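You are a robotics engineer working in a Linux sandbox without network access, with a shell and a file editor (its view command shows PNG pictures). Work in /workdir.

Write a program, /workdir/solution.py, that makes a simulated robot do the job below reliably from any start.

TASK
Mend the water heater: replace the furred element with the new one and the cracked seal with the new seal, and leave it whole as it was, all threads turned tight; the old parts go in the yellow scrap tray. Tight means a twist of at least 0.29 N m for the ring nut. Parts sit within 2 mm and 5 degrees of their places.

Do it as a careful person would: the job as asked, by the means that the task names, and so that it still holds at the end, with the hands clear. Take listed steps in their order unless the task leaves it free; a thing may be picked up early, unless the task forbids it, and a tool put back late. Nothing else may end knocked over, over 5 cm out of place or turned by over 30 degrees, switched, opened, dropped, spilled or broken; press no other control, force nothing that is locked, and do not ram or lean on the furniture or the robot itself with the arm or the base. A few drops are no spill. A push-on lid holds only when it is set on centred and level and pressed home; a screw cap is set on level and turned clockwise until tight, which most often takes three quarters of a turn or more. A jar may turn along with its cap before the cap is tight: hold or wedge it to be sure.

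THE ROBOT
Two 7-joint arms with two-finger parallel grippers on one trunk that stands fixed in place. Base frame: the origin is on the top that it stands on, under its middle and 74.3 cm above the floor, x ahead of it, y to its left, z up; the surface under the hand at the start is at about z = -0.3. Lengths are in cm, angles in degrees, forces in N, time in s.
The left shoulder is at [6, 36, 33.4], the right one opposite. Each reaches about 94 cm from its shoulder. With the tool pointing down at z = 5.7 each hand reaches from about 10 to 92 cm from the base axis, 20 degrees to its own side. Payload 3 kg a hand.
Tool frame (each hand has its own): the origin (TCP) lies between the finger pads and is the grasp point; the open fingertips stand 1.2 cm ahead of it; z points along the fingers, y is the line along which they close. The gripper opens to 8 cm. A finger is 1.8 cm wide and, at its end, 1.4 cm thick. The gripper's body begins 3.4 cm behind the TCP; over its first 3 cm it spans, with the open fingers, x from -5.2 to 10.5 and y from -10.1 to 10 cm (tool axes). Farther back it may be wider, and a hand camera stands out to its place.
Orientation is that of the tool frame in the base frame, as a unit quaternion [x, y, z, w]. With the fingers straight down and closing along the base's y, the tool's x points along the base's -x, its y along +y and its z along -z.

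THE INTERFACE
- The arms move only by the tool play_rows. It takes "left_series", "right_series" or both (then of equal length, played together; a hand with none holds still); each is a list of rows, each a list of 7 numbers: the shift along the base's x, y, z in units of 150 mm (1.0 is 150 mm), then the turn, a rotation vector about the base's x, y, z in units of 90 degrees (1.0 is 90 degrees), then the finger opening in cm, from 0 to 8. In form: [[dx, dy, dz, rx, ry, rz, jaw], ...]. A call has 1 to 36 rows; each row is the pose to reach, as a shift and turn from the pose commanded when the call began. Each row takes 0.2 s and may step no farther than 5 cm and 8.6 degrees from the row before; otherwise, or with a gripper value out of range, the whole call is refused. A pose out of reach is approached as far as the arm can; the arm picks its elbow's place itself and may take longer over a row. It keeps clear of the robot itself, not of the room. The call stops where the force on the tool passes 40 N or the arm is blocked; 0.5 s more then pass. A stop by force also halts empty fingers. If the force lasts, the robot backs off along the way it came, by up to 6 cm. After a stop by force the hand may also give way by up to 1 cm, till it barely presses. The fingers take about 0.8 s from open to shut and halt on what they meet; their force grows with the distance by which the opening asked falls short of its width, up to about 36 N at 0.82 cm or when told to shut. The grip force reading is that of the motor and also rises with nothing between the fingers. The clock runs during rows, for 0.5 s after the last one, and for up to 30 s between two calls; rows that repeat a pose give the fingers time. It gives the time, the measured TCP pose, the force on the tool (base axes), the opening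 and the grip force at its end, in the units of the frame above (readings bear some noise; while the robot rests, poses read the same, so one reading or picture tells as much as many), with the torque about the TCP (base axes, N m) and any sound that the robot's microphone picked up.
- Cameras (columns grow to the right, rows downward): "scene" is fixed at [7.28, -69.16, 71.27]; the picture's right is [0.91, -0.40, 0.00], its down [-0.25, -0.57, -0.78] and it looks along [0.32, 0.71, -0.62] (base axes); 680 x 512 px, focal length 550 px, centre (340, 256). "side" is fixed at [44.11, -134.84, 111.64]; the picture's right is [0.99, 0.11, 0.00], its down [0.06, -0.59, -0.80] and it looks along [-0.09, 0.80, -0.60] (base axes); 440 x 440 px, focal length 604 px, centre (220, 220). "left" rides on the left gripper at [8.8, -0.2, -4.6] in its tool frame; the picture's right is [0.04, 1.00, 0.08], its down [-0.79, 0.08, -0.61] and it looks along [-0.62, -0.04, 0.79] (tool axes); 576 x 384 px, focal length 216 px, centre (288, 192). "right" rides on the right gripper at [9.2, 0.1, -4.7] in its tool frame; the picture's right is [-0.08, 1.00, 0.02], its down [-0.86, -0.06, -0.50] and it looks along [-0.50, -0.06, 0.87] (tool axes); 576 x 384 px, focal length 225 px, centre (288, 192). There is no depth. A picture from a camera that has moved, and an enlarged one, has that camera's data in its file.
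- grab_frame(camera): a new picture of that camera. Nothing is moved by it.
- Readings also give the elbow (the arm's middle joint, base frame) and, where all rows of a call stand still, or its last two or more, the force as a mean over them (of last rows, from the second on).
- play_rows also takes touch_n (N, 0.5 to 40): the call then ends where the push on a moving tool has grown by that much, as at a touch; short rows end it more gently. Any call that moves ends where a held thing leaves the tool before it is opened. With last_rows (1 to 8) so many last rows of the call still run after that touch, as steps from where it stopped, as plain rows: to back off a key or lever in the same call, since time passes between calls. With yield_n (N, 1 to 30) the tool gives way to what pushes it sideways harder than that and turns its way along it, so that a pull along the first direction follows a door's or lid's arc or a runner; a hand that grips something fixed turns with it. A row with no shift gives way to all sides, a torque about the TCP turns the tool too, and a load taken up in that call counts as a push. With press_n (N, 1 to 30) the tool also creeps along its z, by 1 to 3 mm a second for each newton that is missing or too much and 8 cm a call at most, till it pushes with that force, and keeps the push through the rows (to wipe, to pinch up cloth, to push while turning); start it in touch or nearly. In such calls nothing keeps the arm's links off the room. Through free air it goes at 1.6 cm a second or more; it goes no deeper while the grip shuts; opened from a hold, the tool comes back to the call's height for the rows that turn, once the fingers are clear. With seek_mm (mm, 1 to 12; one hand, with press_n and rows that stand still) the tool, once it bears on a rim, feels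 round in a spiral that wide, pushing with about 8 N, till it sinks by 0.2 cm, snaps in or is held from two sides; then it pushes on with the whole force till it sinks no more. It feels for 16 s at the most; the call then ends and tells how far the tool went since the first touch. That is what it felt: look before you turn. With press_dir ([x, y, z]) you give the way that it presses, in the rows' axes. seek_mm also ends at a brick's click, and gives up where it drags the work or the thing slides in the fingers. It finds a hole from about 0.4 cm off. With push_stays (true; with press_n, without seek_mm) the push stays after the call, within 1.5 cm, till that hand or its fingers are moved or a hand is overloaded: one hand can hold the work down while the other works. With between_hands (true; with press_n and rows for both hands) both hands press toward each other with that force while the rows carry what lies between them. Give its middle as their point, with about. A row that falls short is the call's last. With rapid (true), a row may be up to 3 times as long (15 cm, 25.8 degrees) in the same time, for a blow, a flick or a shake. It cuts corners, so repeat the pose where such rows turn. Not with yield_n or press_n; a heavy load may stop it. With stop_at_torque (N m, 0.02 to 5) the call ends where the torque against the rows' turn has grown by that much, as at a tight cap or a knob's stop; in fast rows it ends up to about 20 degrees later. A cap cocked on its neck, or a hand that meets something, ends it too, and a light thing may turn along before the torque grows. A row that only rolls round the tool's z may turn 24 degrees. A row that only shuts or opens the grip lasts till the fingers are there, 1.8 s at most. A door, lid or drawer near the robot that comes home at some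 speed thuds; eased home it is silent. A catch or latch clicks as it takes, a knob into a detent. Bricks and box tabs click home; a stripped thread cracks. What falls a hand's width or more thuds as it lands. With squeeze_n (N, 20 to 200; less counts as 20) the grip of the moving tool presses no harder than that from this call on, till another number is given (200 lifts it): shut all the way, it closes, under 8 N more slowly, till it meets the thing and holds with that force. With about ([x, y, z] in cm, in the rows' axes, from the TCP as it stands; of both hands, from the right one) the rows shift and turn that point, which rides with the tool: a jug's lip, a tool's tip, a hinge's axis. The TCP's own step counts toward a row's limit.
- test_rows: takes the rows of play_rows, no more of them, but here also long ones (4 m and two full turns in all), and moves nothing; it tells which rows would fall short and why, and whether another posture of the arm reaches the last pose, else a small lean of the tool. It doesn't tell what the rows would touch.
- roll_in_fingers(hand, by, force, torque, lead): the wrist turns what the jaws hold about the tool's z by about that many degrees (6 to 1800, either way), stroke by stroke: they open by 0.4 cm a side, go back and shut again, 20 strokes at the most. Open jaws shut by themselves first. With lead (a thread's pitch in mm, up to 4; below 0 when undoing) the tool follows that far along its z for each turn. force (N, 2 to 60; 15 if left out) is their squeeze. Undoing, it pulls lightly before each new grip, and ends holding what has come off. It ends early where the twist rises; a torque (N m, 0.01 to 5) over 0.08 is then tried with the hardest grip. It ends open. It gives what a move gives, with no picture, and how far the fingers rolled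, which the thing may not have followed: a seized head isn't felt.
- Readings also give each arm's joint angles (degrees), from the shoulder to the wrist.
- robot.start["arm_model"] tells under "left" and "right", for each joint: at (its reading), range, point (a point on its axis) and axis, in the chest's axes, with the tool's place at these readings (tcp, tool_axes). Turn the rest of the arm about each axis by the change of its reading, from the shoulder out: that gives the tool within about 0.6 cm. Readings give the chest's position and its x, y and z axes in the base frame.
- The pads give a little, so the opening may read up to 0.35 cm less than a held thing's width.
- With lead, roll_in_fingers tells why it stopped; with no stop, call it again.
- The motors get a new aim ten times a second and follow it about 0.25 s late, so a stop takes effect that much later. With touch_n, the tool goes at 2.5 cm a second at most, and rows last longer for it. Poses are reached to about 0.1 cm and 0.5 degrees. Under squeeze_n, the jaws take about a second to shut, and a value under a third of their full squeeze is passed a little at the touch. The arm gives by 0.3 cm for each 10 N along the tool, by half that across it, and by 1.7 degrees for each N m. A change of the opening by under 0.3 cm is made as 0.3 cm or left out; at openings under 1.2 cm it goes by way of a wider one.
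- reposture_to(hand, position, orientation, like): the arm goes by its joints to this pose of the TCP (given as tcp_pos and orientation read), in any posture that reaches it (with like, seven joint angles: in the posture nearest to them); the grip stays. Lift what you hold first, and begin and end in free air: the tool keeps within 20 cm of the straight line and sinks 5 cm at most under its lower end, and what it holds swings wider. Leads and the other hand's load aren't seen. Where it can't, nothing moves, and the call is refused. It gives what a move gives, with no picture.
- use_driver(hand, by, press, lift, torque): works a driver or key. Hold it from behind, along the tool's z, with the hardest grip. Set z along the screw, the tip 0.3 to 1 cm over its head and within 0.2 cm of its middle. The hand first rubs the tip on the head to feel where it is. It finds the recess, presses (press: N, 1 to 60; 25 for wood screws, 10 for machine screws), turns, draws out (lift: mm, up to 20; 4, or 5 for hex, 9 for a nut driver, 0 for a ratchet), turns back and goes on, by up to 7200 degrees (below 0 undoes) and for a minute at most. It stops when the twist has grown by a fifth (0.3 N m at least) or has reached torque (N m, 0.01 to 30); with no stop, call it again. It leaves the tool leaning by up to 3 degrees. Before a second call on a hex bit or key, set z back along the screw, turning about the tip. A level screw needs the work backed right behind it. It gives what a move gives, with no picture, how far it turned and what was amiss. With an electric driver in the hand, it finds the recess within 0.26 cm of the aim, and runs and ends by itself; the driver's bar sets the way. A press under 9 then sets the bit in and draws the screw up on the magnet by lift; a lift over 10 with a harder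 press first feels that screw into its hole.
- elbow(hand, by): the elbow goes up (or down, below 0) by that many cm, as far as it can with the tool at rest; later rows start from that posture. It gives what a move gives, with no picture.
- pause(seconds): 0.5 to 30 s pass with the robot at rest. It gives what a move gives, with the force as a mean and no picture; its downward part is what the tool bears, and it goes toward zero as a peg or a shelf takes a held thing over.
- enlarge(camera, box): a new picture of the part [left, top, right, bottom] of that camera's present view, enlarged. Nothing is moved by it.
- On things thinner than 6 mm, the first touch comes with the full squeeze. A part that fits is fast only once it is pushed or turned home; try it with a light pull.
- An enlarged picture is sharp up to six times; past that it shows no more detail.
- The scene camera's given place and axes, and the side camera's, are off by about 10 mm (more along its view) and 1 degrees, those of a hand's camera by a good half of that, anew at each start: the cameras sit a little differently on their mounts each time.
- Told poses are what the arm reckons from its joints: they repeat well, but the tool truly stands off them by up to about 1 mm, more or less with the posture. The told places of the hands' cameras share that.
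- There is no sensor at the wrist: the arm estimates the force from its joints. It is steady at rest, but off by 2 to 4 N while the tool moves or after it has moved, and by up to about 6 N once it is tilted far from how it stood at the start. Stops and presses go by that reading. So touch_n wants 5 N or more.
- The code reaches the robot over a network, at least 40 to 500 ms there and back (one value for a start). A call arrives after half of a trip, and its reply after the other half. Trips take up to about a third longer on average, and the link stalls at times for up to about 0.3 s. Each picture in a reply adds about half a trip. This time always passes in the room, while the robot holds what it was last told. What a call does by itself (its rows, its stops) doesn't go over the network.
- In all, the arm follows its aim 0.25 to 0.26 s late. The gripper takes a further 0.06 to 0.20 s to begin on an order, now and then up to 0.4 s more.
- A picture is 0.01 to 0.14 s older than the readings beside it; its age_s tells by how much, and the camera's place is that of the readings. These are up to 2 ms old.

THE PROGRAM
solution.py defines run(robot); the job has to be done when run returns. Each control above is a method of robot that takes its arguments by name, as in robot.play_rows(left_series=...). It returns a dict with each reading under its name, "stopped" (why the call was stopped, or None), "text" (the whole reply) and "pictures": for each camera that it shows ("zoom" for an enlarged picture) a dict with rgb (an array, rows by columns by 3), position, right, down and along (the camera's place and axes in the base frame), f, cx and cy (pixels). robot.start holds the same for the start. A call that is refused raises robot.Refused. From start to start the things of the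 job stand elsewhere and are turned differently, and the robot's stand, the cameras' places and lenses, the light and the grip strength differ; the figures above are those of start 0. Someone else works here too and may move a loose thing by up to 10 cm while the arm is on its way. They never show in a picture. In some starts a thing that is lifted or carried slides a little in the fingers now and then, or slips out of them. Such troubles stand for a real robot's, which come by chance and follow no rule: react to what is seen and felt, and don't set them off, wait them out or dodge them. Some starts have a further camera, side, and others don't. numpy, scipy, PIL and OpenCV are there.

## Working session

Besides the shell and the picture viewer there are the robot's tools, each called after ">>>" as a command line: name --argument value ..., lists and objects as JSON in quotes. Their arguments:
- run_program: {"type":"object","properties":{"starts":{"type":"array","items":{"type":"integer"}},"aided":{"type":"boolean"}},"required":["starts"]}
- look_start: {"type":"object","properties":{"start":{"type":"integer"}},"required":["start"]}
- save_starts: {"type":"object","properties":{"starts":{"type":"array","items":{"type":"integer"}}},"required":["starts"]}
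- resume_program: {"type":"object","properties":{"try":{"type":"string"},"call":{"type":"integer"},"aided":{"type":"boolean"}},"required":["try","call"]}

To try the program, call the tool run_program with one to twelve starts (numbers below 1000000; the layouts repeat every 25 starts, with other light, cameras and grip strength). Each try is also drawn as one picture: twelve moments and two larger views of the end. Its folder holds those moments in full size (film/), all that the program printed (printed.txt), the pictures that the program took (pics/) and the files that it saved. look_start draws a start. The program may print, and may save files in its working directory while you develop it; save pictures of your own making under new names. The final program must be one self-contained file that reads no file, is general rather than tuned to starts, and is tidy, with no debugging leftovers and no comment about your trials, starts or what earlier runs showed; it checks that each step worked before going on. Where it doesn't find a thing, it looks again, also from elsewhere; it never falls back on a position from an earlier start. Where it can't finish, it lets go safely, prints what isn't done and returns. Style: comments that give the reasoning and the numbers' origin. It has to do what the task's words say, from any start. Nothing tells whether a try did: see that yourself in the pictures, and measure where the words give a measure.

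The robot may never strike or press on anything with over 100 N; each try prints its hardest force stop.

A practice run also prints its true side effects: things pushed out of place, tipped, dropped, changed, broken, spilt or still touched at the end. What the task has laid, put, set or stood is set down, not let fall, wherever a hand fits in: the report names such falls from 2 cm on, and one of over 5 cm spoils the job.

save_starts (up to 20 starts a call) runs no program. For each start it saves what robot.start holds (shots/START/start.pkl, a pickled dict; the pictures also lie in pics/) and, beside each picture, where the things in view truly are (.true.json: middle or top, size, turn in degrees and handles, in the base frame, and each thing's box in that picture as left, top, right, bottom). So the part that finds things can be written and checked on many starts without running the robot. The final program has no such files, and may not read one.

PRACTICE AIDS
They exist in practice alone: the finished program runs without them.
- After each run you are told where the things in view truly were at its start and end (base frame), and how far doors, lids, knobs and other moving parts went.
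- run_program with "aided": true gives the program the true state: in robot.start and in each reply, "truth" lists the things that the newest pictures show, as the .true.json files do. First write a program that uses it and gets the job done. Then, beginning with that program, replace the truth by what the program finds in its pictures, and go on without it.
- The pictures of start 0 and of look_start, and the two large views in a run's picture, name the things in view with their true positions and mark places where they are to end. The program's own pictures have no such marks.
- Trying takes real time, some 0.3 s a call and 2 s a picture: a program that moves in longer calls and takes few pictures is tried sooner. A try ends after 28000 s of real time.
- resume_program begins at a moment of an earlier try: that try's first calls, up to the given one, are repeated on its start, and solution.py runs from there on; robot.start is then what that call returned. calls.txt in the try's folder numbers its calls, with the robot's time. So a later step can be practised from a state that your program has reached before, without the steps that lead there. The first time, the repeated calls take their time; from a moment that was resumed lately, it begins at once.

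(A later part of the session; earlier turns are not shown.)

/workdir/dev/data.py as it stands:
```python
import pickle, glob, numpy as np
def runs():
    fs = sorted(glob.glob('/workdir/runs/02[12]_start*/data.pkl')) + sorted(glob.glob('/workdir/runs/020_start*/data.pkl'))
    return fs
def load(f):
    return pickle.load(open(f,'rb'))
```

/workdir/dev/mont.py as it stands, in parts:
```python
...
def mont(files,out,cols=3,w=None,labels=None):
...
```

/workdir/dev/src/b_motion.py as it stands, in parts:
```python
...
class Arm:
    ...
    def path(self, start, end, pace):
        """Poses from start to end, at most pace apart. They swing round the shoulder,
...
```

>>> run_program --starts '[101,102,103,104,105,106,107,108,110,111,112,113]' --aided true

```text
start 101: the program ran to its end; ended at 202 s after 117 calls; force stops 0; side effects: none; picture: runs/027_start101/film.png
truly, at the start (base frame, cm): new seal middle [13.5, -6.8, 0.4], turned 48.0 degrees; new element middle [20.0, -21.5, 6.2], turned 8.0 degrees; ring nut middle [36.1, 6.6, 12.5], turned -93.0 degrees; furred element middle [36.1, 6.6, 10.9], turned -93.0 degrees; yellow scrap tray top [27.0, 28.3, 0.3], turned -78.0 degrees; leaflet middle [57.2, 28.9, 13.2], turned -96.0 degrees; yellow scrap tray middle [27.0, 28.3, 1.5], turned -78.0 degrees; element stand middle [39.5, -20.6, 4.7], turned -76.0 degrees
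truly, at the end (base frame, cm): new seal middle [13.5, -6.8, 0.4], turned 48.0 degrees; new element middle [20.0, -21.5, 6.2], turned 8.0 degrees; ring nut middle [54.0, -10.2, 1.6], turned 149.0 degrees; furred element middle [32.0, 29.3, 6.7], turned -87.0 degrees; cracked seal middle [22.4, 25.2, 0.8], turned 172.0 degrees; yellow scrap tray top [27.0, 28.3, 0.3], turned -78.0 degrees; yellow scrap tray middle [27.0, 28.3, 1.5], turned -78.0 degrees; leaflet middle [57.2, 28.9, 13.2], turned -96.0 degrees
GAVE UP a pose was out of reach

start 102: the program ran to its end; ended at 446 s after 234 calls; force stops 0; side effects: wj ht nut is still touched; picture: runs/027_start102/film.png
truly, at the start (base frame, cm): new seal middle [26.9, -3.0, -0.1], turned -38.0 degrees; new element middle [17.7, 1.5, 5.5], turned -35.0 degrees; ring nut middle [33.7, 8.7, 11.5], turned -89.0 degrees; furred element middle [33.7, 8.7, 10.0], turned -89.0 degrees; yellow scrap tray top [25.8, 29.3, -0.2], turned -85.0 degrees; leaflet middle [55.5, 34.5, 12.3], turned -89.0 degrees
truly, at the end (base frame, cm): new element middle [33.7, 8.7, 10.0], turned -90.0 degrees; ring nut middle [33.7, 8.7, 11.4], turned -171.0 degrees; furred element middle [22.8, 26.0, 5.9], turned -75.0 degrees; cracked seal middle [31.0, 35.0, 0.3], turned -95.0 degrees; yellow scrap tray top [25.8, 29.3, -0.2], turned -85.0 degrees; yellow scrap tray middle [25.8, 29.3, 1.0], turned -85.0 degrees; element stand middle [35.1, -18.3, 4.0], turned -52.0 degrees; leaflet middle [55.5, 34.5, 12.3], turned -89.0 degrees
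GAVE UP stopped in row 8 (right hand): the torque grew by the amount asked

start 103: the program ran to its end; ended at 153 s after 76 calls; force stops 0; side effects: wj ht old element is still touched; picture: runs/027_start103/film.png
truly, at the start (base frame, cm): new seal middle [21.0, -6.0, -0.3], turned 63.0 degrees; new element middle [24.9, -36.5, 5.0], turned -159.0 degrees; ring nut middle [32.3, -10.9, 10.6], turned -94.0 degrees; furred element middle [32.3, -10.9, 9.2], turned -94.0 degrees; yellow scrap tray top [22.6, 15.8, -0.4], turned -69.0 degrees; leaflet middle [59.4, 20.7, 12.6], turned -91.0 degrees; element stand middle [35.0, -27.1, 3.5], turned -41.0 degrees
truly, at the end (base frame, cm): new seal middle [21.0, -6.0, -0.3], turned 63.0 degrees; new element middle [24.9, -36.5, 5.0], turned -159.0 degrees; ring nut middle [53.1, -12.9, 0.8], turned 150.0 degrees; furred element middle [32.3, -10.9, 19.2], turned -95.0 degrees; cracked seal middle [32.3, -10.9, 10.6], turned -95.0 degrees; yellow scrap tray top [22.6, 15.8, -0.4], turned -69.0 degrees; element stand middle [35.0, -27.1, 3.5], turned -41.0 degrees; yellow scrap tray middle [22.6, 15.8, 0.7], turned -69.0 degrees; leaflet middle [59.4, 20.7, 12.6], turned -91.0 degrees
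GAVE UP no way

start 104: the program ran to its end; ended at 409 s after 225 calls; force stops 0; side effects: wj ht nut is still touched; picture: runs/027_start104/film.png
truly, at the start (base frame, cm): new seal middle [20.8, 4.9, 0.2], turned -166.0 degrees; new element middle [32.0, -28.8, 6.0], turned -151.0 degrees; ring nut middle [33.2, 2.8, 12.2], turned -95.0 degrees; furred element middle [33.2, 2.8, 10.6], turned -95.0 degrees; yellow scrap tray top [35.7, 22.7, 0.1], turned -96.0 degrees; leaflet middle [63.7, 34.0, 14.1], turned -95.0 degrees; yellow scrap tray middle [35.7, 22.7, 1.2], turned -96.0 degrees
truly, at the end (base frame, cm): new seal middle [33.2, 2.8, 12.3], turned 174.0 degrees; new element middle [33.2, 2.8, 10.6], turned -96.0 degrees; ring nut middle [33.2, 2.8, 12.2], turned -94.0 degrees; furred element middle [30.7, 23.2, 6.4], turned -86.0 degrees; cracked seal middle [41.2, 26.6, 0.6], turned -26.0 degrees; yellow scrap tray top [35.7, 22.7, 0.1], turned -96.0 degrees; element stand middle [34.6, -12.2, 4.4], turned -111.0 degrees; yellow scrap tray middle [35.7, 22.7, 1.2], turned -96.0 degrees; leaflet middle [63.7, 34.0, 14.1], turned -95.0 degrees
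GAVE UP stopped in row 15 (left hand): the torque grew by the amount asked

start 105: the program ran to its end; ended at 348 s after 208 calls; force stops 0; side effects: wj ht nut is still touched; picture: runs/027_start105/film.png
truly, at the start (base frame, cm): new seal middle [28.6, -18.8, 0.1], turned 101.0 degrees; new element middle [25.9, -32.5, 5.9], turned 44.0 degrees; ring nut middle [36.1, -3.3, 12.1], turned -96.0 degrees; furred element middle [36.1, -3.3, 10.6], turned -96.0 degrees; yellow scrap tray top [42.2, 15.5, 0.0], turned -98.0 degrees; leaflet middle [65.4, 22.4, 13.7], turned -100.0 degrees; element stand middle [49.3, -22.9, 4.4], turned -99.0 degrees; yellow scrap tray middle [42.2, 15.5, 1.1], turned -98.0 degrees
truly, at the end (base frame, cm): new seal middle [36.2, -3.3, 12.2], turned 114.0 degrees; new element middle [36.1, -3.3, 10.6], turned 84.0 degrees; ring nut middle [36.1, -3.3, 12.8], turned -12.0 degrees; furred element middle [45.6, 19.3, 6.3], turned -88.0 degrees; cracked seal middle [37.7, 18.2, 0.5], turned -28.0 degrees; yellow scrap tray top [42.2, 15.5, 0.0], turned -98.0 degrees; yellow scrap tray middle [42.2, 15.5, 1.1], turned -98.0 degrees; element stand middle [49.3, -22.9, 4.4], turned -99.0 degrees; leaflet middle [65.4, 22.4, 13.7], turned -100.0 degrees
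GAVE UP stopped in row 27 (right hand): the torque grew by the amount asked

start 106: the program ran to its end; ended at 228 s after 119 calls; force stops 0; side effects: none; picture: runs/027_start106/film.png
truly, at the start (base frame, cm): new seal middle [21.3, -8.4, -0.2], turned 33.0 degrees; new element middle [19.6, -19.1, 5.3], turned -44.0 degrees; ring nut middle [35.1, -3.1, 11.0], turned -84.0 degrees; furred element middle [35.1, -3.1, 9.6], turned -84.0 degrees; yellow scrap tray top [17.5, 16.4, -0.2], turned -75.0 degrees; leaflet middle [56.7, 19.1, 12.6], turned -91.0 degrees; element stand middle [49.2, -13.2, 3.8], turned -128.0 degrees
truly, at the end (base frame, cm): new seal middle [21.3, -8.4, -0.2], turned 33.0 degrees; new element middle [19.6, -19.1, 5.3], turned -44.0 degrees; ring nut middle [35.0, 20.0, 0.9], turned -150.0 degrees; furred element middle [12.2, 17.3, 5.7], turned -44.0 degrees; cracked seal middle [23.2, 13.8, 0.3], turned -66.0 degrees; yellow scrap tray top [17.6, 16.4, -0.2], turned -75.0 degrees; yellow scrap tray middle [17.6, 16.4, 1.0], turned -75.0 degrees
GAVE UP a pose was out of reach

start 107: the program ran to its end; ended at 428 s after 218 calls; force stops 0; side effects: wj ht nut is still touched; picture: runs/027_start107/film.png
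truly, at the start (base frame, cm): new seal middle [24.4, -16.9, -0.3], turned -119.0 degrees; new element middle [44.0, -16.5, 5.4], turned 46.0 degrees; ring nut middle [29.3, -3.9, 11.5], turned -95.0 degrees; furred element middle [29.3, -3.9, 9.9], turned -95.0 degrees; yellow scrap tray top [29.2, 22.1, -0.4], turned -94.0 degrees; leaflet middle [51.7, 21.5, 11.5], turned -90.0 degrees; element stand middle [37.1, -27.1, 3.8], turned -45.0 degrees; yellow scrap tray middle [29.2, 22.1, 0.7], turned -94.0 degrees
truly, at the end (base frame, cm): new seal middle [29.3, -3.9, 11.5], turned -125.0 degrees; new element middle [29.3, -3.9, 9.9], turned 85.0 degrees; ring nut middle [29.3, -3.9, 11.4], turned -109.0 degrees; furred element middle [26.2, 25.3, 5.8], turned -84.0 degrees; cracked seal middle [34.3, 16.7, 0.1], turned -4.0 degrees; yellow scrap tray top [29.2, 22.1, -0.4], turned -94.0 degrees; element stand middle [37.1, -27.1, 3.8], turned -45.0 degrees; yellow scrap tray middle [29.2, 22.1, 0.7], turned -94.0 degrees; leaflet middle [51.7, 21.5, 11.5], turned -90.0 degrees
GAVE UP stopped in row 30 (right hand): the torque grew by the amount asked

start 108: the program ran to its end; ended at 406 s after 222 calls; force stops 0; side effects: wj ht nut is still touched; picture: runs/027_start108/film.png
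truly, at the start (base frame, cm): new seal middle [29.1, -18.0, 0.5], turned 108.0 degrees; new element middle [18.9, -4.5, 5.9], turned 65.0 degrees; ring nut middle [32.2, 0.2, 11.8], turned -83.0 degrees; furred element middle [32.2, 0.2, 10.3], turned -83.0 degrees; yellow scrap tray top [24.2, 17.2, 0.4], turned -77.0 degrees; leaflet middle [52.0, 35.8, 12.8], turned -91.0 degrees; element stand middle [49.4, -16.6, 4.5], turned -75.0 degrees; yellow scrap tray middle [24.2, 17.2, 1.5], turned -77.0 degrees
truly, at the end (base frame, cm): new seal middle [32.2, 0.2, 11.8], turned 107.0 degrees; new element middle [32.2, 0.2, 10.3], turned 97.0 degrees; ring nut middle [32.2, 0.2, 12.2], turned -91.0 degrees; furred element middle [21.2, 14.2, 6.4], turned -68.0 degrees; yellow scrap tray top [24.2, 17.3, 0.4], turned -77.0 degrees; yellow scrap tray middle [24.2, 17.3, 1.5], turned -77.0 degrees; element stand middle [49.4, -16.6, 4.5], turned -75.0 degrees; leaflet middle [52.0, 35.8, 12.8], turned -91.0 degrees
GAVE UP stopped in row 8 (left hand): the torque grew by the amount asked

start 110: the program ran to its end; ended at 245 s after 116 calls; force stops 0; side effects: none; picture: runs/027_start110/film.png
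truly, at the start (base frame, cm): new seal middle [28.4, -7.9, -0.1], turned -59.0 degrees; new element middle [52.1, -12.6, 5.6], turned 171.0 degrees; ring nut middle [32.5, 6.6, 11.7], turned -87.0 degrees; furred element middle [32.5, 6.6, 10.1], turned -87.0 degrees; yellow scrap tray top [30.5, 28.7, -0.2], turned -90.0 degrees; leaflet middle [52.2, 44.5, 12.8], turned -86.0 degrees; yellow scrap tray middle [30.5, 28.7, 1.0], turned -90.0 degrees; element stand middle [39.3, -14.4, 4.1], turned -140.0 degrees
truly, at the end (base frame, cm): new seal middle [28.4, -7.9, -0.1], turned -59.0 degrees; new element middle [52.1, -12.6, 5.6], turned 171.0 degrees; ring nut middle [49.9, 8.0, 1.0], turned -120.0 degrees; furred element middle [34.3, 28.7, 6.0], turned -80.0 degrees; cracked seal middle [24.3, 23.5, 0.3], turned 179.0 degrees; yellow scrap tray top [30.5, 28.7, -0.2], turned -90.0 degrees; yellow scrap tray middle [30.5, 28.7, 1.0], turned -90.0 degrees
GAVE UP a pose was out of reach

start 111: the program ran to its end; ended at 319 s after 196 calls; force stops 0; side effects: wj ht nut is still touched; picture: runs/027_start111/film.png
truly, at the start (base frame, cm): new seal middle [26.2, -10.4, -0.5], turned -141.0 degrees; new element middle [29.2, -28.7, 4.8], turned 52.0 degrees; ring nut middle [36.6, -5.4, 10.5], turned -94.0 degrees; furred element middle [36.6, -5.4, 9.0], turned -94.0 degrees; yellow scrap tray top [31.1, 18.0, -0.5], turned -97.0 degrees; leaflet middle [61.7, 23.6, 12.0], turned -84.0 degrees; element stand middle [49.8, -12.4, 3.4], turned -137.0 degrees
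truly, at the end (base frame, cm): new seal middle [36.6, -5.4, 10.5], turned 136.0 degrees; new element middle [36.6, -5.4, 9.0], turned 86.0 degrees; ring nut middle [36.6, -5.4, 11.2], turned 73.0 degrees; furred element middle [26.6, 21.2, 5.2], turned -67.0 degrees; cracked seal middle [36.0, 17.4, -0.1], turned -26.0 degrees; yellow scrap tray top [31.1, 18.0, -0.5], turned -97.0 degrees; element stand middle [49.8, -12.4, 3.4], turned -137.0 degrees; yellow scrap tray middle [31.1, 18.0, 0.7], turned -97.0 degrees; leaflet middle [61.7, 23.6, 12.0], turned -84.0 degrees
GAVE UP stopped in row 3 (left hand): the torque grew by the amount asked

start 112: the program ran to its end; ended at 450 s after 229 calls; force stops 0; side effects: wj ht nut is still touched; picture: runs/027_start112/film.png
truly, at the start (base frame, cm): new seal middle [32.3, -26.8, 0.2], turned 15.0 degrees; new element middle [25.8, -14.3, 5.4], turned -24.0 degrees; ring nut middle [33.6, -1.5, 11.0], turned -91.0 degrees; furred element middle [33.6, -1.5, 9.6], turned -91.0 degrees; yellow scrap tray top [34.5, 16.4, 0.2], turned -85.0 degrees; leaflet middle [57.4, 18.6, 13.9], turned -91.0 degrees; element stand middle [48.4, -12.1, 4.0], turned -144.0 degrees; yellow scrap tray middle [34.5, 16.4, 1.4], turned -85.0 degrees
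truly, at the end (base frame, cm): new seal middle [33.6, -1.5, 11.1], turned -41.0 degrees; new element middle [33.6, -1.4, 9.6], turned -92.0 degrees; ring nut middle [33.6, -1.5, 11.0], turned 62.0 degrees; furred element middle [28.9, 15.9, 5.9], turned -75.0 degrees; cracked seal middle [39.9, 19.0, 0.6], turned -55.0 degrees; yellow scrap tray top [34.5, 16.4, 0.2], turned -85.0 degrees; element stand middle [48.4, -12.1, 4.0], turned -144.0 degrees; yellow scrap tray middle [34.5, 16.4, 1.4], turned -85.0 degrees; leaflet middle [57.4, 18.6, 13.9], turned -91.0 degrees
GAVE UP stopped in row 3 (left hand): the torque grew by the amount asked

start 113: the program ran to its end; ended at 222 s after 118 calls; force stops 0; side effects: none; picture: runs/027_start113/film.png
truly, at the start (base frame, cm): new seal middle [19.1, -13.6, 0.2], turned 47.0 degrees; new element middle [17.9, -28.8, 5.9], turned -162.0 degrees; ring nut middle [33.4, -4.8, 12.0], turned -85.0 degrees; furred element middle [33.4, -4.8, 10.4], turned -85.0 degrees; yellow scrap tray top [21.8, 18.1, 0.1], turned -94.0 degrees; leaflet middle [52.2, 19.8, 14.0], turned -81.0 degrees; element stand middle [39.1, -21.1, 4.4], turned -3.0 degrees
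truly, at the end (base frame, cm): new seal middle [19.1, -13.6, 0.2], turned 47.0 degrees; new element middle [17.9, -28.8, 5.9], turned -162.0 degrees; ring nut middle [53.0, -13.0, 1.4], turned -150.0 degrees; furred element middle [26.7, 17.8, 6.3], turned -64.0 degrees; cracked seal middle [16.5, 14.3, 0.6], turned -144.0 degrees; yellow scrap tray top [21.8, 18.1, 0.1], turned -94.0 degrees; yellow scrap tray middle [21.8, 18.1, 1.3], turned -94.0 degrees
GAVE UP a pose was out of reach
```

```bash
cd /workdir; grep -E "MOVED|SLID|SETBACK|touched|straighten|refused" runs/027_*/log.txt | grep -v "MOVED grip ring" | sed 's/runs.027_start//; s/.log.txt//' | cut -c1-170; for k in 101 106 110 113; do echo $k; tail -4 runs/027_start$k/log.txt | cut -c1-330; done; echo; grep test runs/027_start103/log.txt | head -3; grep -c test runs/027_*/log.txt | sed 's/runs.027_start//; s/.log.txt//' | tr '\n' ' '
```

```text
101:  MOVED after ring nut ring nut [53.1, -9.9, 1.6] -> [54.0, -10.2, 1.6] 0 tcp [53.08 -9.99  7.38]
101:  SETBACK a pose was out of reach [22.1  27.38 27.25]
102:   straighten left [ -0.7 -27.8  18.5  90.3   9.6 116.  -11.2] [ 31. -26.   0.  91.   0. 115.  -0.]
102:  SLID down new seal [0.03 0.02 0.02] tilt 2 gap 0.46 [-0. -0.  0.]
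102:  SETBACK stopped in row 10 (right hand): the held thing left the tool [46.83  3.81 23.43]
104:  SLID lifted cracked seal [-0.05 -0.03  0.16] tilt 4 gap 0.45 [-0. -0.  1.]
104:  SLID over cracked seal [ 0.02  0.04 -0.04] tilt 3 gap 0.45 [-0. -0.  0.]
104:  SLID near cracked seal [-0.02 -0.06  0.02] tilt 3 gap 0.45 [0. 0. 0.]
104:   straighten right [-13.6 -27.4  17.   90.4   8.7 115.8 -10. ] [ 15. -26.   0.  91.   0. 115.   0.]
105:  SLID lifted ring nut [-0.07  0.09 -0.11] tilt 0 gap 6.16 [-0.  0.  0.]
105:   straighten right [-84.3  33.  150.7  89.8 -17.8 118.3  20.6] [ 41. -26.   0.  91.   0. 115.  -0.]
105:   straighten right [ 27.1 -27.  -16.   90.3  -7.9 115.9   9.6] [ -0. -25.   0.  90.   0. 115.   0.]
106:   straighten left [ 27.7 -30.1  24.7  90.1  13.5 117.1 -16. ] [ 72. -25.   0.  91.   0. 115.  -0.]
106:   straighten left [ 41.7 -29.6 -23.6  90.1 -13.  116.8  15.1] [  0. -26.   0.  91.  -0. 115.   0.]
106:   straighten left [ 20.9 -28.3  20.4  90.1  10.5 116.4 -12.5] [ 56. -25.   0.  91.  -0. 115.   0.]
106:  SETBACK a pose was out of reach [21.23 13.06 40.35]
108:   straighten left [ 22.9 -27.8  18.9  90.3   9.8 116.1 -11.5] [ 55. -25.   0.  91.   0. 115.  -0.]
108:   straighten left [ 32.4 -28.1 -18.8  90.4  -9.7 115.9  11.3] [ -0. -26.   0.  91.  -0. 115.  -0.]
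108:  SLID lifted cracked seal [-0.   -0.01 -0.05] tilt 2 gap 0.44 [ 0. -0.  0.]
108:  SLID over cracked seal [0.03 0.08 0.05] tilt 2 gap 0.44 [ 0.  0. -0.]
108:  SLID near cracked seal [ 0.03 -0.04  0.07] tilt 2 gap 0.44 [0. 0. 0.]
108:  SLID down cracked seal [-0.05  0.03 -0.14] tilt 0 gap 0.44 [0. 0. 0.]
108:   straighten right [-10.4 -31.7  28.1  89.6  16.  118.2 -18.8] [ 41. -25.   0.  90.  -0. 115.   0.]
108:   straighten right [ 26.9 -27.2 -16.   90.4  -7.7 115.6   9.3] [ -0. -25.   0.  91.   0. 115.  -0.]
110:   straighten left [  5.  -26.8  14.8  90.3   7.5 115.7  -8.7] [ 30. -25.   0.  91.   0. 115.  -0.]
110:  SETBACK a pose was out of reach [29.72 20.78 44.29]
111:  SLID over furred element [ 0.14 -0.18  0.07] tilt 0 gap 2.65 [-0.  0.  0.]
111:  SLID lifted cracked seal [-0.06  0.04  0.14] tilt 4 gap 0.43 [ 0. -0. -1.]
111:  SLID over cracked seal [ 0.18 -0.11  0.13] tilt 3 gap 0.43 [-0. -0.  1.]
111:  SLID near cracked seal [ 0.05  0.02 -0.04] tilt 3 gap 0.43 [ 0. -0. -0.]
111:   straighten right [-112.5   37.7  146.6   89.3  -23.2  121.1   28. ] [ -0. -26.   0.  91.   0. 115.   0.]
111:  SLID down new seal [-0.05 -0.08 -0.18] tilt 5 gap 0.43 [ 0. -0. -0.]
112:  SLID lifted ring nut [-0.03 -0.04  0.  ] tilt 2 gap 5.58 [0. 0. 0.]
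112:  SLID over ring nut [ 0.08  0.12 -0.04] tilt 2 gap 5.58 [0. 0. 0.]
112:  SLID lifted cracked seal [-0.02  0.09  0.12] tilt 5 gap 0.4 [ 0.  0. -1.]
112:  SLID over cracked seal [-0.01 -0.1   0.1 ] tilt 4 gap 0.4 [0. 0. 0.]
112:  SLID near cracked seal [ 0.02  0.08 -0.05] tilt 4 gap 0.4 [-0.  0. -0.]
112:   straighten right [-39.5 -29.3  22.6  90.3  11.8 116.5 -14.3] [  0. -26.   0.  91.  -0. 115.  -0.]
113:   straighten left [ 31.8 -27.7  17.6  90.6   9.  115.7 -10.5] [ 62. -26.   0.  91.   0. 115.   0.]
113:  SETBACK a pose was out of reach [18.   14.67 44.06]
101
      t199 r [22.1, 27.38, 27.25] F [1.1, -0.2, -1.3] T -0.12 gap 8.02 0.0 [ 17  66  89  93 -66  88 101] {}  ['right hand out of reach, approached as far as the arm can: row 6 (row 6: the arm would meet the other arm; short by 0.4 cm and 0.0 degrees)']
  SETBACK a pose was out of reach [22.1  27.38 27.25]
    {'name': 'new seal', 'centre': [13.5, -6.8, 0.4], 'size': [5.1, 5.1, 1.0], 'yaw': 48.0, 'tilt': 0, 'foot_top_z': [-0.1, 0.9]}
GAVE UP a pose was out of reach
106
      t225 r [21.23, 13.06, 40.35] F [0.0, -1.1, 0.7] T -0.1 gap 8.01 0.1 [ 28 -11  42 117   8  71 -46] {}  ['right hand out of reach, approached as far as the arm can: row 10 (row 10: the arm would meet the other arm; short by 1.7 cm and 0.0 degrees)']
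  SETBACK a pose was out of reach [21.23 13.06 40.35]
    {'name': 'new seal', 'centre': [21.3, -8.4, -0.2], 'size': [4.7, 4.7, 0.9], 'yaw': 33.0, 'tilt': 0, 'foot_top_z': [-0.6, 0.3]}
GAVE UP a pose was out of reach
110
      t241 r [29.72, 20.78, 44.29] F [2.0, -0.2, 0.8] T 0.0 gap 7.94 0.0 [125  22 -70  89  21  84  43] {}  ['right hand out of reach, approached as far as the arm can: row 3 (row 3: the arm would meet the other arm; short by 3.8 cm and 1.0 degrees)']
  SETBACK a pose was out of reach [29.72 20.78 44.29]
    {'name': 'new seal', 'centre': [28.4, -7.9, -0.1], 'size': [5.0, 5.0, 1.0], 'yaw': -59.0, 'tilt': 0, 'foot_top_z': [-0.6, 0.4]}
GAVE UP a pose was out of reach
113
      t219 r [18.0, 14.67, 44.06] F [-0.4, 1.2, -0.8] T 0.09 gap 7.95 0.0 [-13 -38  70 109  35  87  45] {}  ['right hand out of reach, approached as far as the arm can: row 1 (row 1: the arm would meet the other arm; short by 0.9 cm and 1.0 degrees)']
  SETBACK a pose was out of reach [18.   14.67 44.06]
    {'name': 'new seal', 'centre': [19.1, -13.6, 0.2], 'size': [5.0, 5.0, 0.9], 'yaw': 47.0, 'tilt': 0, 'foot_top_z': [-0.3, 0.7]}
GAVE UP a pose was out of reach

101:0 102:0 103:0 104:0 105:0 106:0 107:0 108:0 110:0 111:0 112:0 113:0 
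```

```bash
cd /workdir && for n in "ring nut" "furred" "cracked" "new seal" "new el"; do echo $n; grep -h "  put $n" runs/027_*/log.txt | sed 's/.*\[/[/' | tr '\n' ';' | sed 's/  */ /g'; echo; done; grep -B3 -A12 SETBACK runs/027_start102/log.txt | cut -c1-200; grep -A3 "== furred" runs/027_start103/log.txt | cut -c1-200; grep -h look runs/027_*/log.txt | cut -c1-60; grep -B4 "MOVED after" runs/027_start101/log.txt | cut -c1-200;  for k in 105 108 111; do tail -4 runs/027_start$k/log.txt | cut -c1-200; done
```

```text
ring nut
[ 1. -0.2 0. ] 0;[ 0. 0. -0.] 0;[0.1 0.1 0.1] 0;[ 0. -0.1 0.05] 0;[ 0.1 0. -0.05] 0;[ 0. 0. -0.05] 0;[ 0.1 0. -0.05] 0;[0. 0.1 0. ] 0;[-0.1 0. -0.05] 0;[0.1 0. 0. ] 0;[0. 0. 0.1] 0;[0. 0. 0.05] 0;
furred
[-0.04 -0.07 0.05] 0;[0.04 0.08 0.05] 0;[ 0.02 -0.03 0. ] 0;[-0.04 0.04 -0.1 ] 0;[ 0.05 -0.12 -0. ] 0;[-0.05 -0.11 0.05] 0;[0.08 0.08 0.05] 0;[ 0.08 0. -0. ] 0;[ 0.04 -0.02 -0.05] 0;[-0.02 -0.01 0.1 ] 0;[-0.09 0.05 0.05] 0;
cracked
[ 0.01 -0.02 0. ] 0;[-0.03 0.07 0.05] 0;[0.01 0. 0. ] 0;[-0.04 -0.05 -0.1 ] 0;[-0.06 -0.05 0.05] 0;[0.02 0.12 0.05] 0;[-0.03 -0.03 0.05] 0;[ 0. 0. -0.] 0;[ 0.04 -0. -0.05] 0;[-0. 0.07 0.05] 0;[-0.02 -0.01 0.05] 0;
new seal
[0. 0. 0.22] 2;[0. 0. 0.18] 1;[0.1 0. 0.12] 1;[0. 0. 0.21] 0;[0. 0. 0.14] 4;[0. 0. 0.06] 3;[0. 0. 0.03] 1;
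new el
[0. 0. 0.] 1;[0. 0. 0.2] 0;[0. 0. 0.] 0;[0. 0. 0.] 0;[0. 0. 0.] 0;[0. 0. 0.] 1;[0. 0.1 0. ] 0;
  gap 5.8 want 5.959755351681957
  go right [33.7  8.7 14.1] [np.float64(176.0), array([-0., -0.,  0.])] cost 0.7 body 5.3 fing 2.2 spare 42
      t305 r [46.83, 3.81, 23.43] F [0.8, -1.0, 0.4] T 0.02 gap 0.12 0.1 [-22  29  72 119 -34  56 -76] {} the held thing left the tool; the comman ['heard: thud']
  SETBACK stopped in row 10 (right hand): the held thing left the tool [46.83  3.81 23.43]
    {'name': 'ring nut', 'centre': [51.9, 1.8, 1.0], 'size': [6.0, 6.0, 3.2], 'yaw': -153.0, 'tilt': 0, 'foot_top_z': [-0.6, 2.6]}
    {'name': 'ring nut', 'centre': [51.9, 1.8, 1.0], 'size': [6.0, 6.0, 3.2], 'yaw': -153.0, 'tilt': 0, 'foot_top_z': [-0.6, 2.6]}
== ring nut
  go right [51.9  1.8  2.5] [np.float64(135.0), array([0., 0., 0.])] cost 0.5 body 3.4 fing 5.2 spare 59
      t324 r [51.92, 1.82, 2.53] F [1.5, 2.4, 2.9] T 0.2 gap 8.0 0.1 [ -4  50  43 112 -53  41 -62] {'touch_n': 8}  []
  gap 5.83 want 5.959755351681957
  go right [33.7  8.7 14.1] [np.float64(179.0), array([-0., -0.,  0.])] cost 0.8 body 5.3 fing 2.3 spare 42
      t342 r [33.7, 8.68, 13.88] F [2.6, -0.2, 2.9] T 0.09 gap 5.83 24.1 [ -9  36  67 129 -48  47 -88] {'touch_n': 6.0} the force on the tool changed by as much []
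  down to -0.16
      t356 r [33.64, 8.7, 13.63] F [-0.7, -2.4, 0.9] T 0.02 gap 5.89 24.1 [ 22  18  35 132 -18  35  78] {'stop_at_torque': 0.3}  []
      t374 r [33.69, 8.69, 13.43] F [1.9, 1.8, 1.2] T 0.03 gap 5.97 23.6 [ 23  18  34 132 -18  35  78] {'stop_at_torque': 0.3}  []
      t392 r [33.66, 8.68, 13.25] F [-1.3, -2.9, 0.6] T 0.11 gap 5.86 23.9 [ 22  18  35 132 -19  34  78] {'stop_at_torque': 0.3}  []
== furred element
  go left [ 32.3 -10.9  13.4] [np.float64(-105.0), array([0., 0., 0.])] cost 2.1 body 5.5 fing 0.9 spare 44
      t148 l [32.35, -10.91, 13.44] F [0.2, 0.7, 1.0] T 0.12 gap 6.01 0.1 [ 40  17  21 130 -11  34 -37] {'touch_n': 8}  []
  gap 2.61 want 2.6406727828746175
  lookahead [array([1. , 2.5]), array([1. , 2.5]), array([1.
  lookahead [array([0.8, 2.5]), array([0.8, 2.5]), array([0.
  lookahead [array([0.8, 2.5]), array([0.9, 2.3]), array([0.
  lookahead [array([1. , 2.4]), array([1. , 2.4]), array([1.
  lookahead [array([1.2, 2.5]), array([1.2, 2.5]), array([1.
  lookahead [array([1.2, 2.5]), array([1.2, 2.5]), array([1.
  lookahead [array([0.8, 2.5]), array([0.8, 2.5]), array([0.
  lookahead [array([0.8, 2.5]), array([0.8, 2.5]), array([0.
  lookahead [array([0.6, 2.4]), array([0.8, 2.5]), array([0.
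  lookahead [array([1.2, 2.5]), array([1.2, 2.5]), array([1.
  lookahead [array([1. , 2.4]), array([1. , 2.5]), array([1.
  lookahead [array([1. , 2.3]), array([1. , 2.3]), array([1.
== ring nut
  go right [ 52.9 -10.    3.4] [np.float64(74.0), array([-0.,  0.,  0.])] cost 2.4 body 3.3 fing 4.6 spare 46
      t123 r [53.11, -9.98, 3.33] F [-2.3, 0.4, -0.5] T 0.21 gap 6.0 32.8 [  4  33  22 126 -29  25 -25] {'touch_n': 6.0} the force on the tool changed by as much []
  down to 0.01
  MOVED after ring nut ring nut [53.1, -9.9, 1.6] -> [54.0, -10.2, 1.6] 0 tcp [53.08 -9.99  7.38]
  down to -0.08
      t329 r [36.13, -3.27, 14.73] F [-1.1, -0.2, 1.1] T 0.07 gap 6.14 41.6 [ 27   2  20 148  -2  30  66] {'stop_at_torque': 0.3}  []
      t348 r [36.12, -3.25, 14.56] F [0.8, -1.4, -0.3] T 0.1 gap 6.06 40.8 [ 26   3  22 148  -2  30  23] {'stop_at_torque': 0.3} the torque grew by the amount asked; the []
GAVE UP stopped in row 27 (right hand): the torque grew by the amount asked
      t372 l [32.12, 0.2, 13.87] F [-3.6, 3.5, 1.8] T 0.05 gap 5.81 27.7 [  18    4   36  148   -5   28 -151] {'stop_at_torque': 0.3}  []
      t391 l [32.09, 0.22, 13.65] F [-6.4, 1.8, 2.9] T -0.02 gap 5.66 27.6 [  16    4   37  148   -5   28 -152] {'stop_at_torque': 0.3}  []
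      t406 l [32.4, 0.01, 13.64] F [-0.6, 0.0, 0.0] T 0.05 gap 5.81 28.0 [ 28   5  25 148  -4  28  21] {'stop_at_torque': 0.3} the torque grew by the amount asked; the []
GAVE UP stopped in row 8 (left hand): the torque grew by the amount asked
      t308 l [36.56, -5.32, 12.55] F [-1.3, 0.5, 1.0] T -0.13 gap 5.64 28.7 [  -2   25   53  133  -34   37 -107] {'touch_n': 6.0} the force on the tool changed by as much []
  down to -0.27
      t319 l [36.48, -5.29, 12.52] F [-0.6, 1.0, -1.2] T 0.09 gap 5.45 28.7 [ 31  16  22 134 -11  32  59] {'stop_at_torque': 0.3} the torque grew by the amount asked; the []
GAVE UP stopped in row 3 (left hand): the torque grew by the amount asked
```

```bash
cd /workdir
python3 - <<'EOF'
import sys; sys.path.insert(0,'dev')
from data import *; from mont import mont
D=load('runs/027_start107/data.pkl')
want=['lifted ring nut','after ring nut','close furred element','lifted furred element','near furred element','after furred element','hover cracked seal','close cracked seal','lifted cracked seal','after cracked seal','hover new seal','close new seal','over new seal','near new seal','after new seal','hover new element','close new element','over new element','near new element','after new element','close ring nut']
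ims=[];lab=[]
for w in want:
    x=[d for d in D if d['tag']==w][0]; ims.append(x['pic']['rgb'][:,:,::-1]); lab.append(w)
for w in ('over ring nut','near ring nut','down ring nut'):
    x=[d for d in D if d['tag']==w][-1]; ims.append(x['pic']['rgb'][:,:,::-1]); lab.append(w)
mont(ims,'/tmp/m.png',4,480,lab)
EOF
```

```text
(no output)
```

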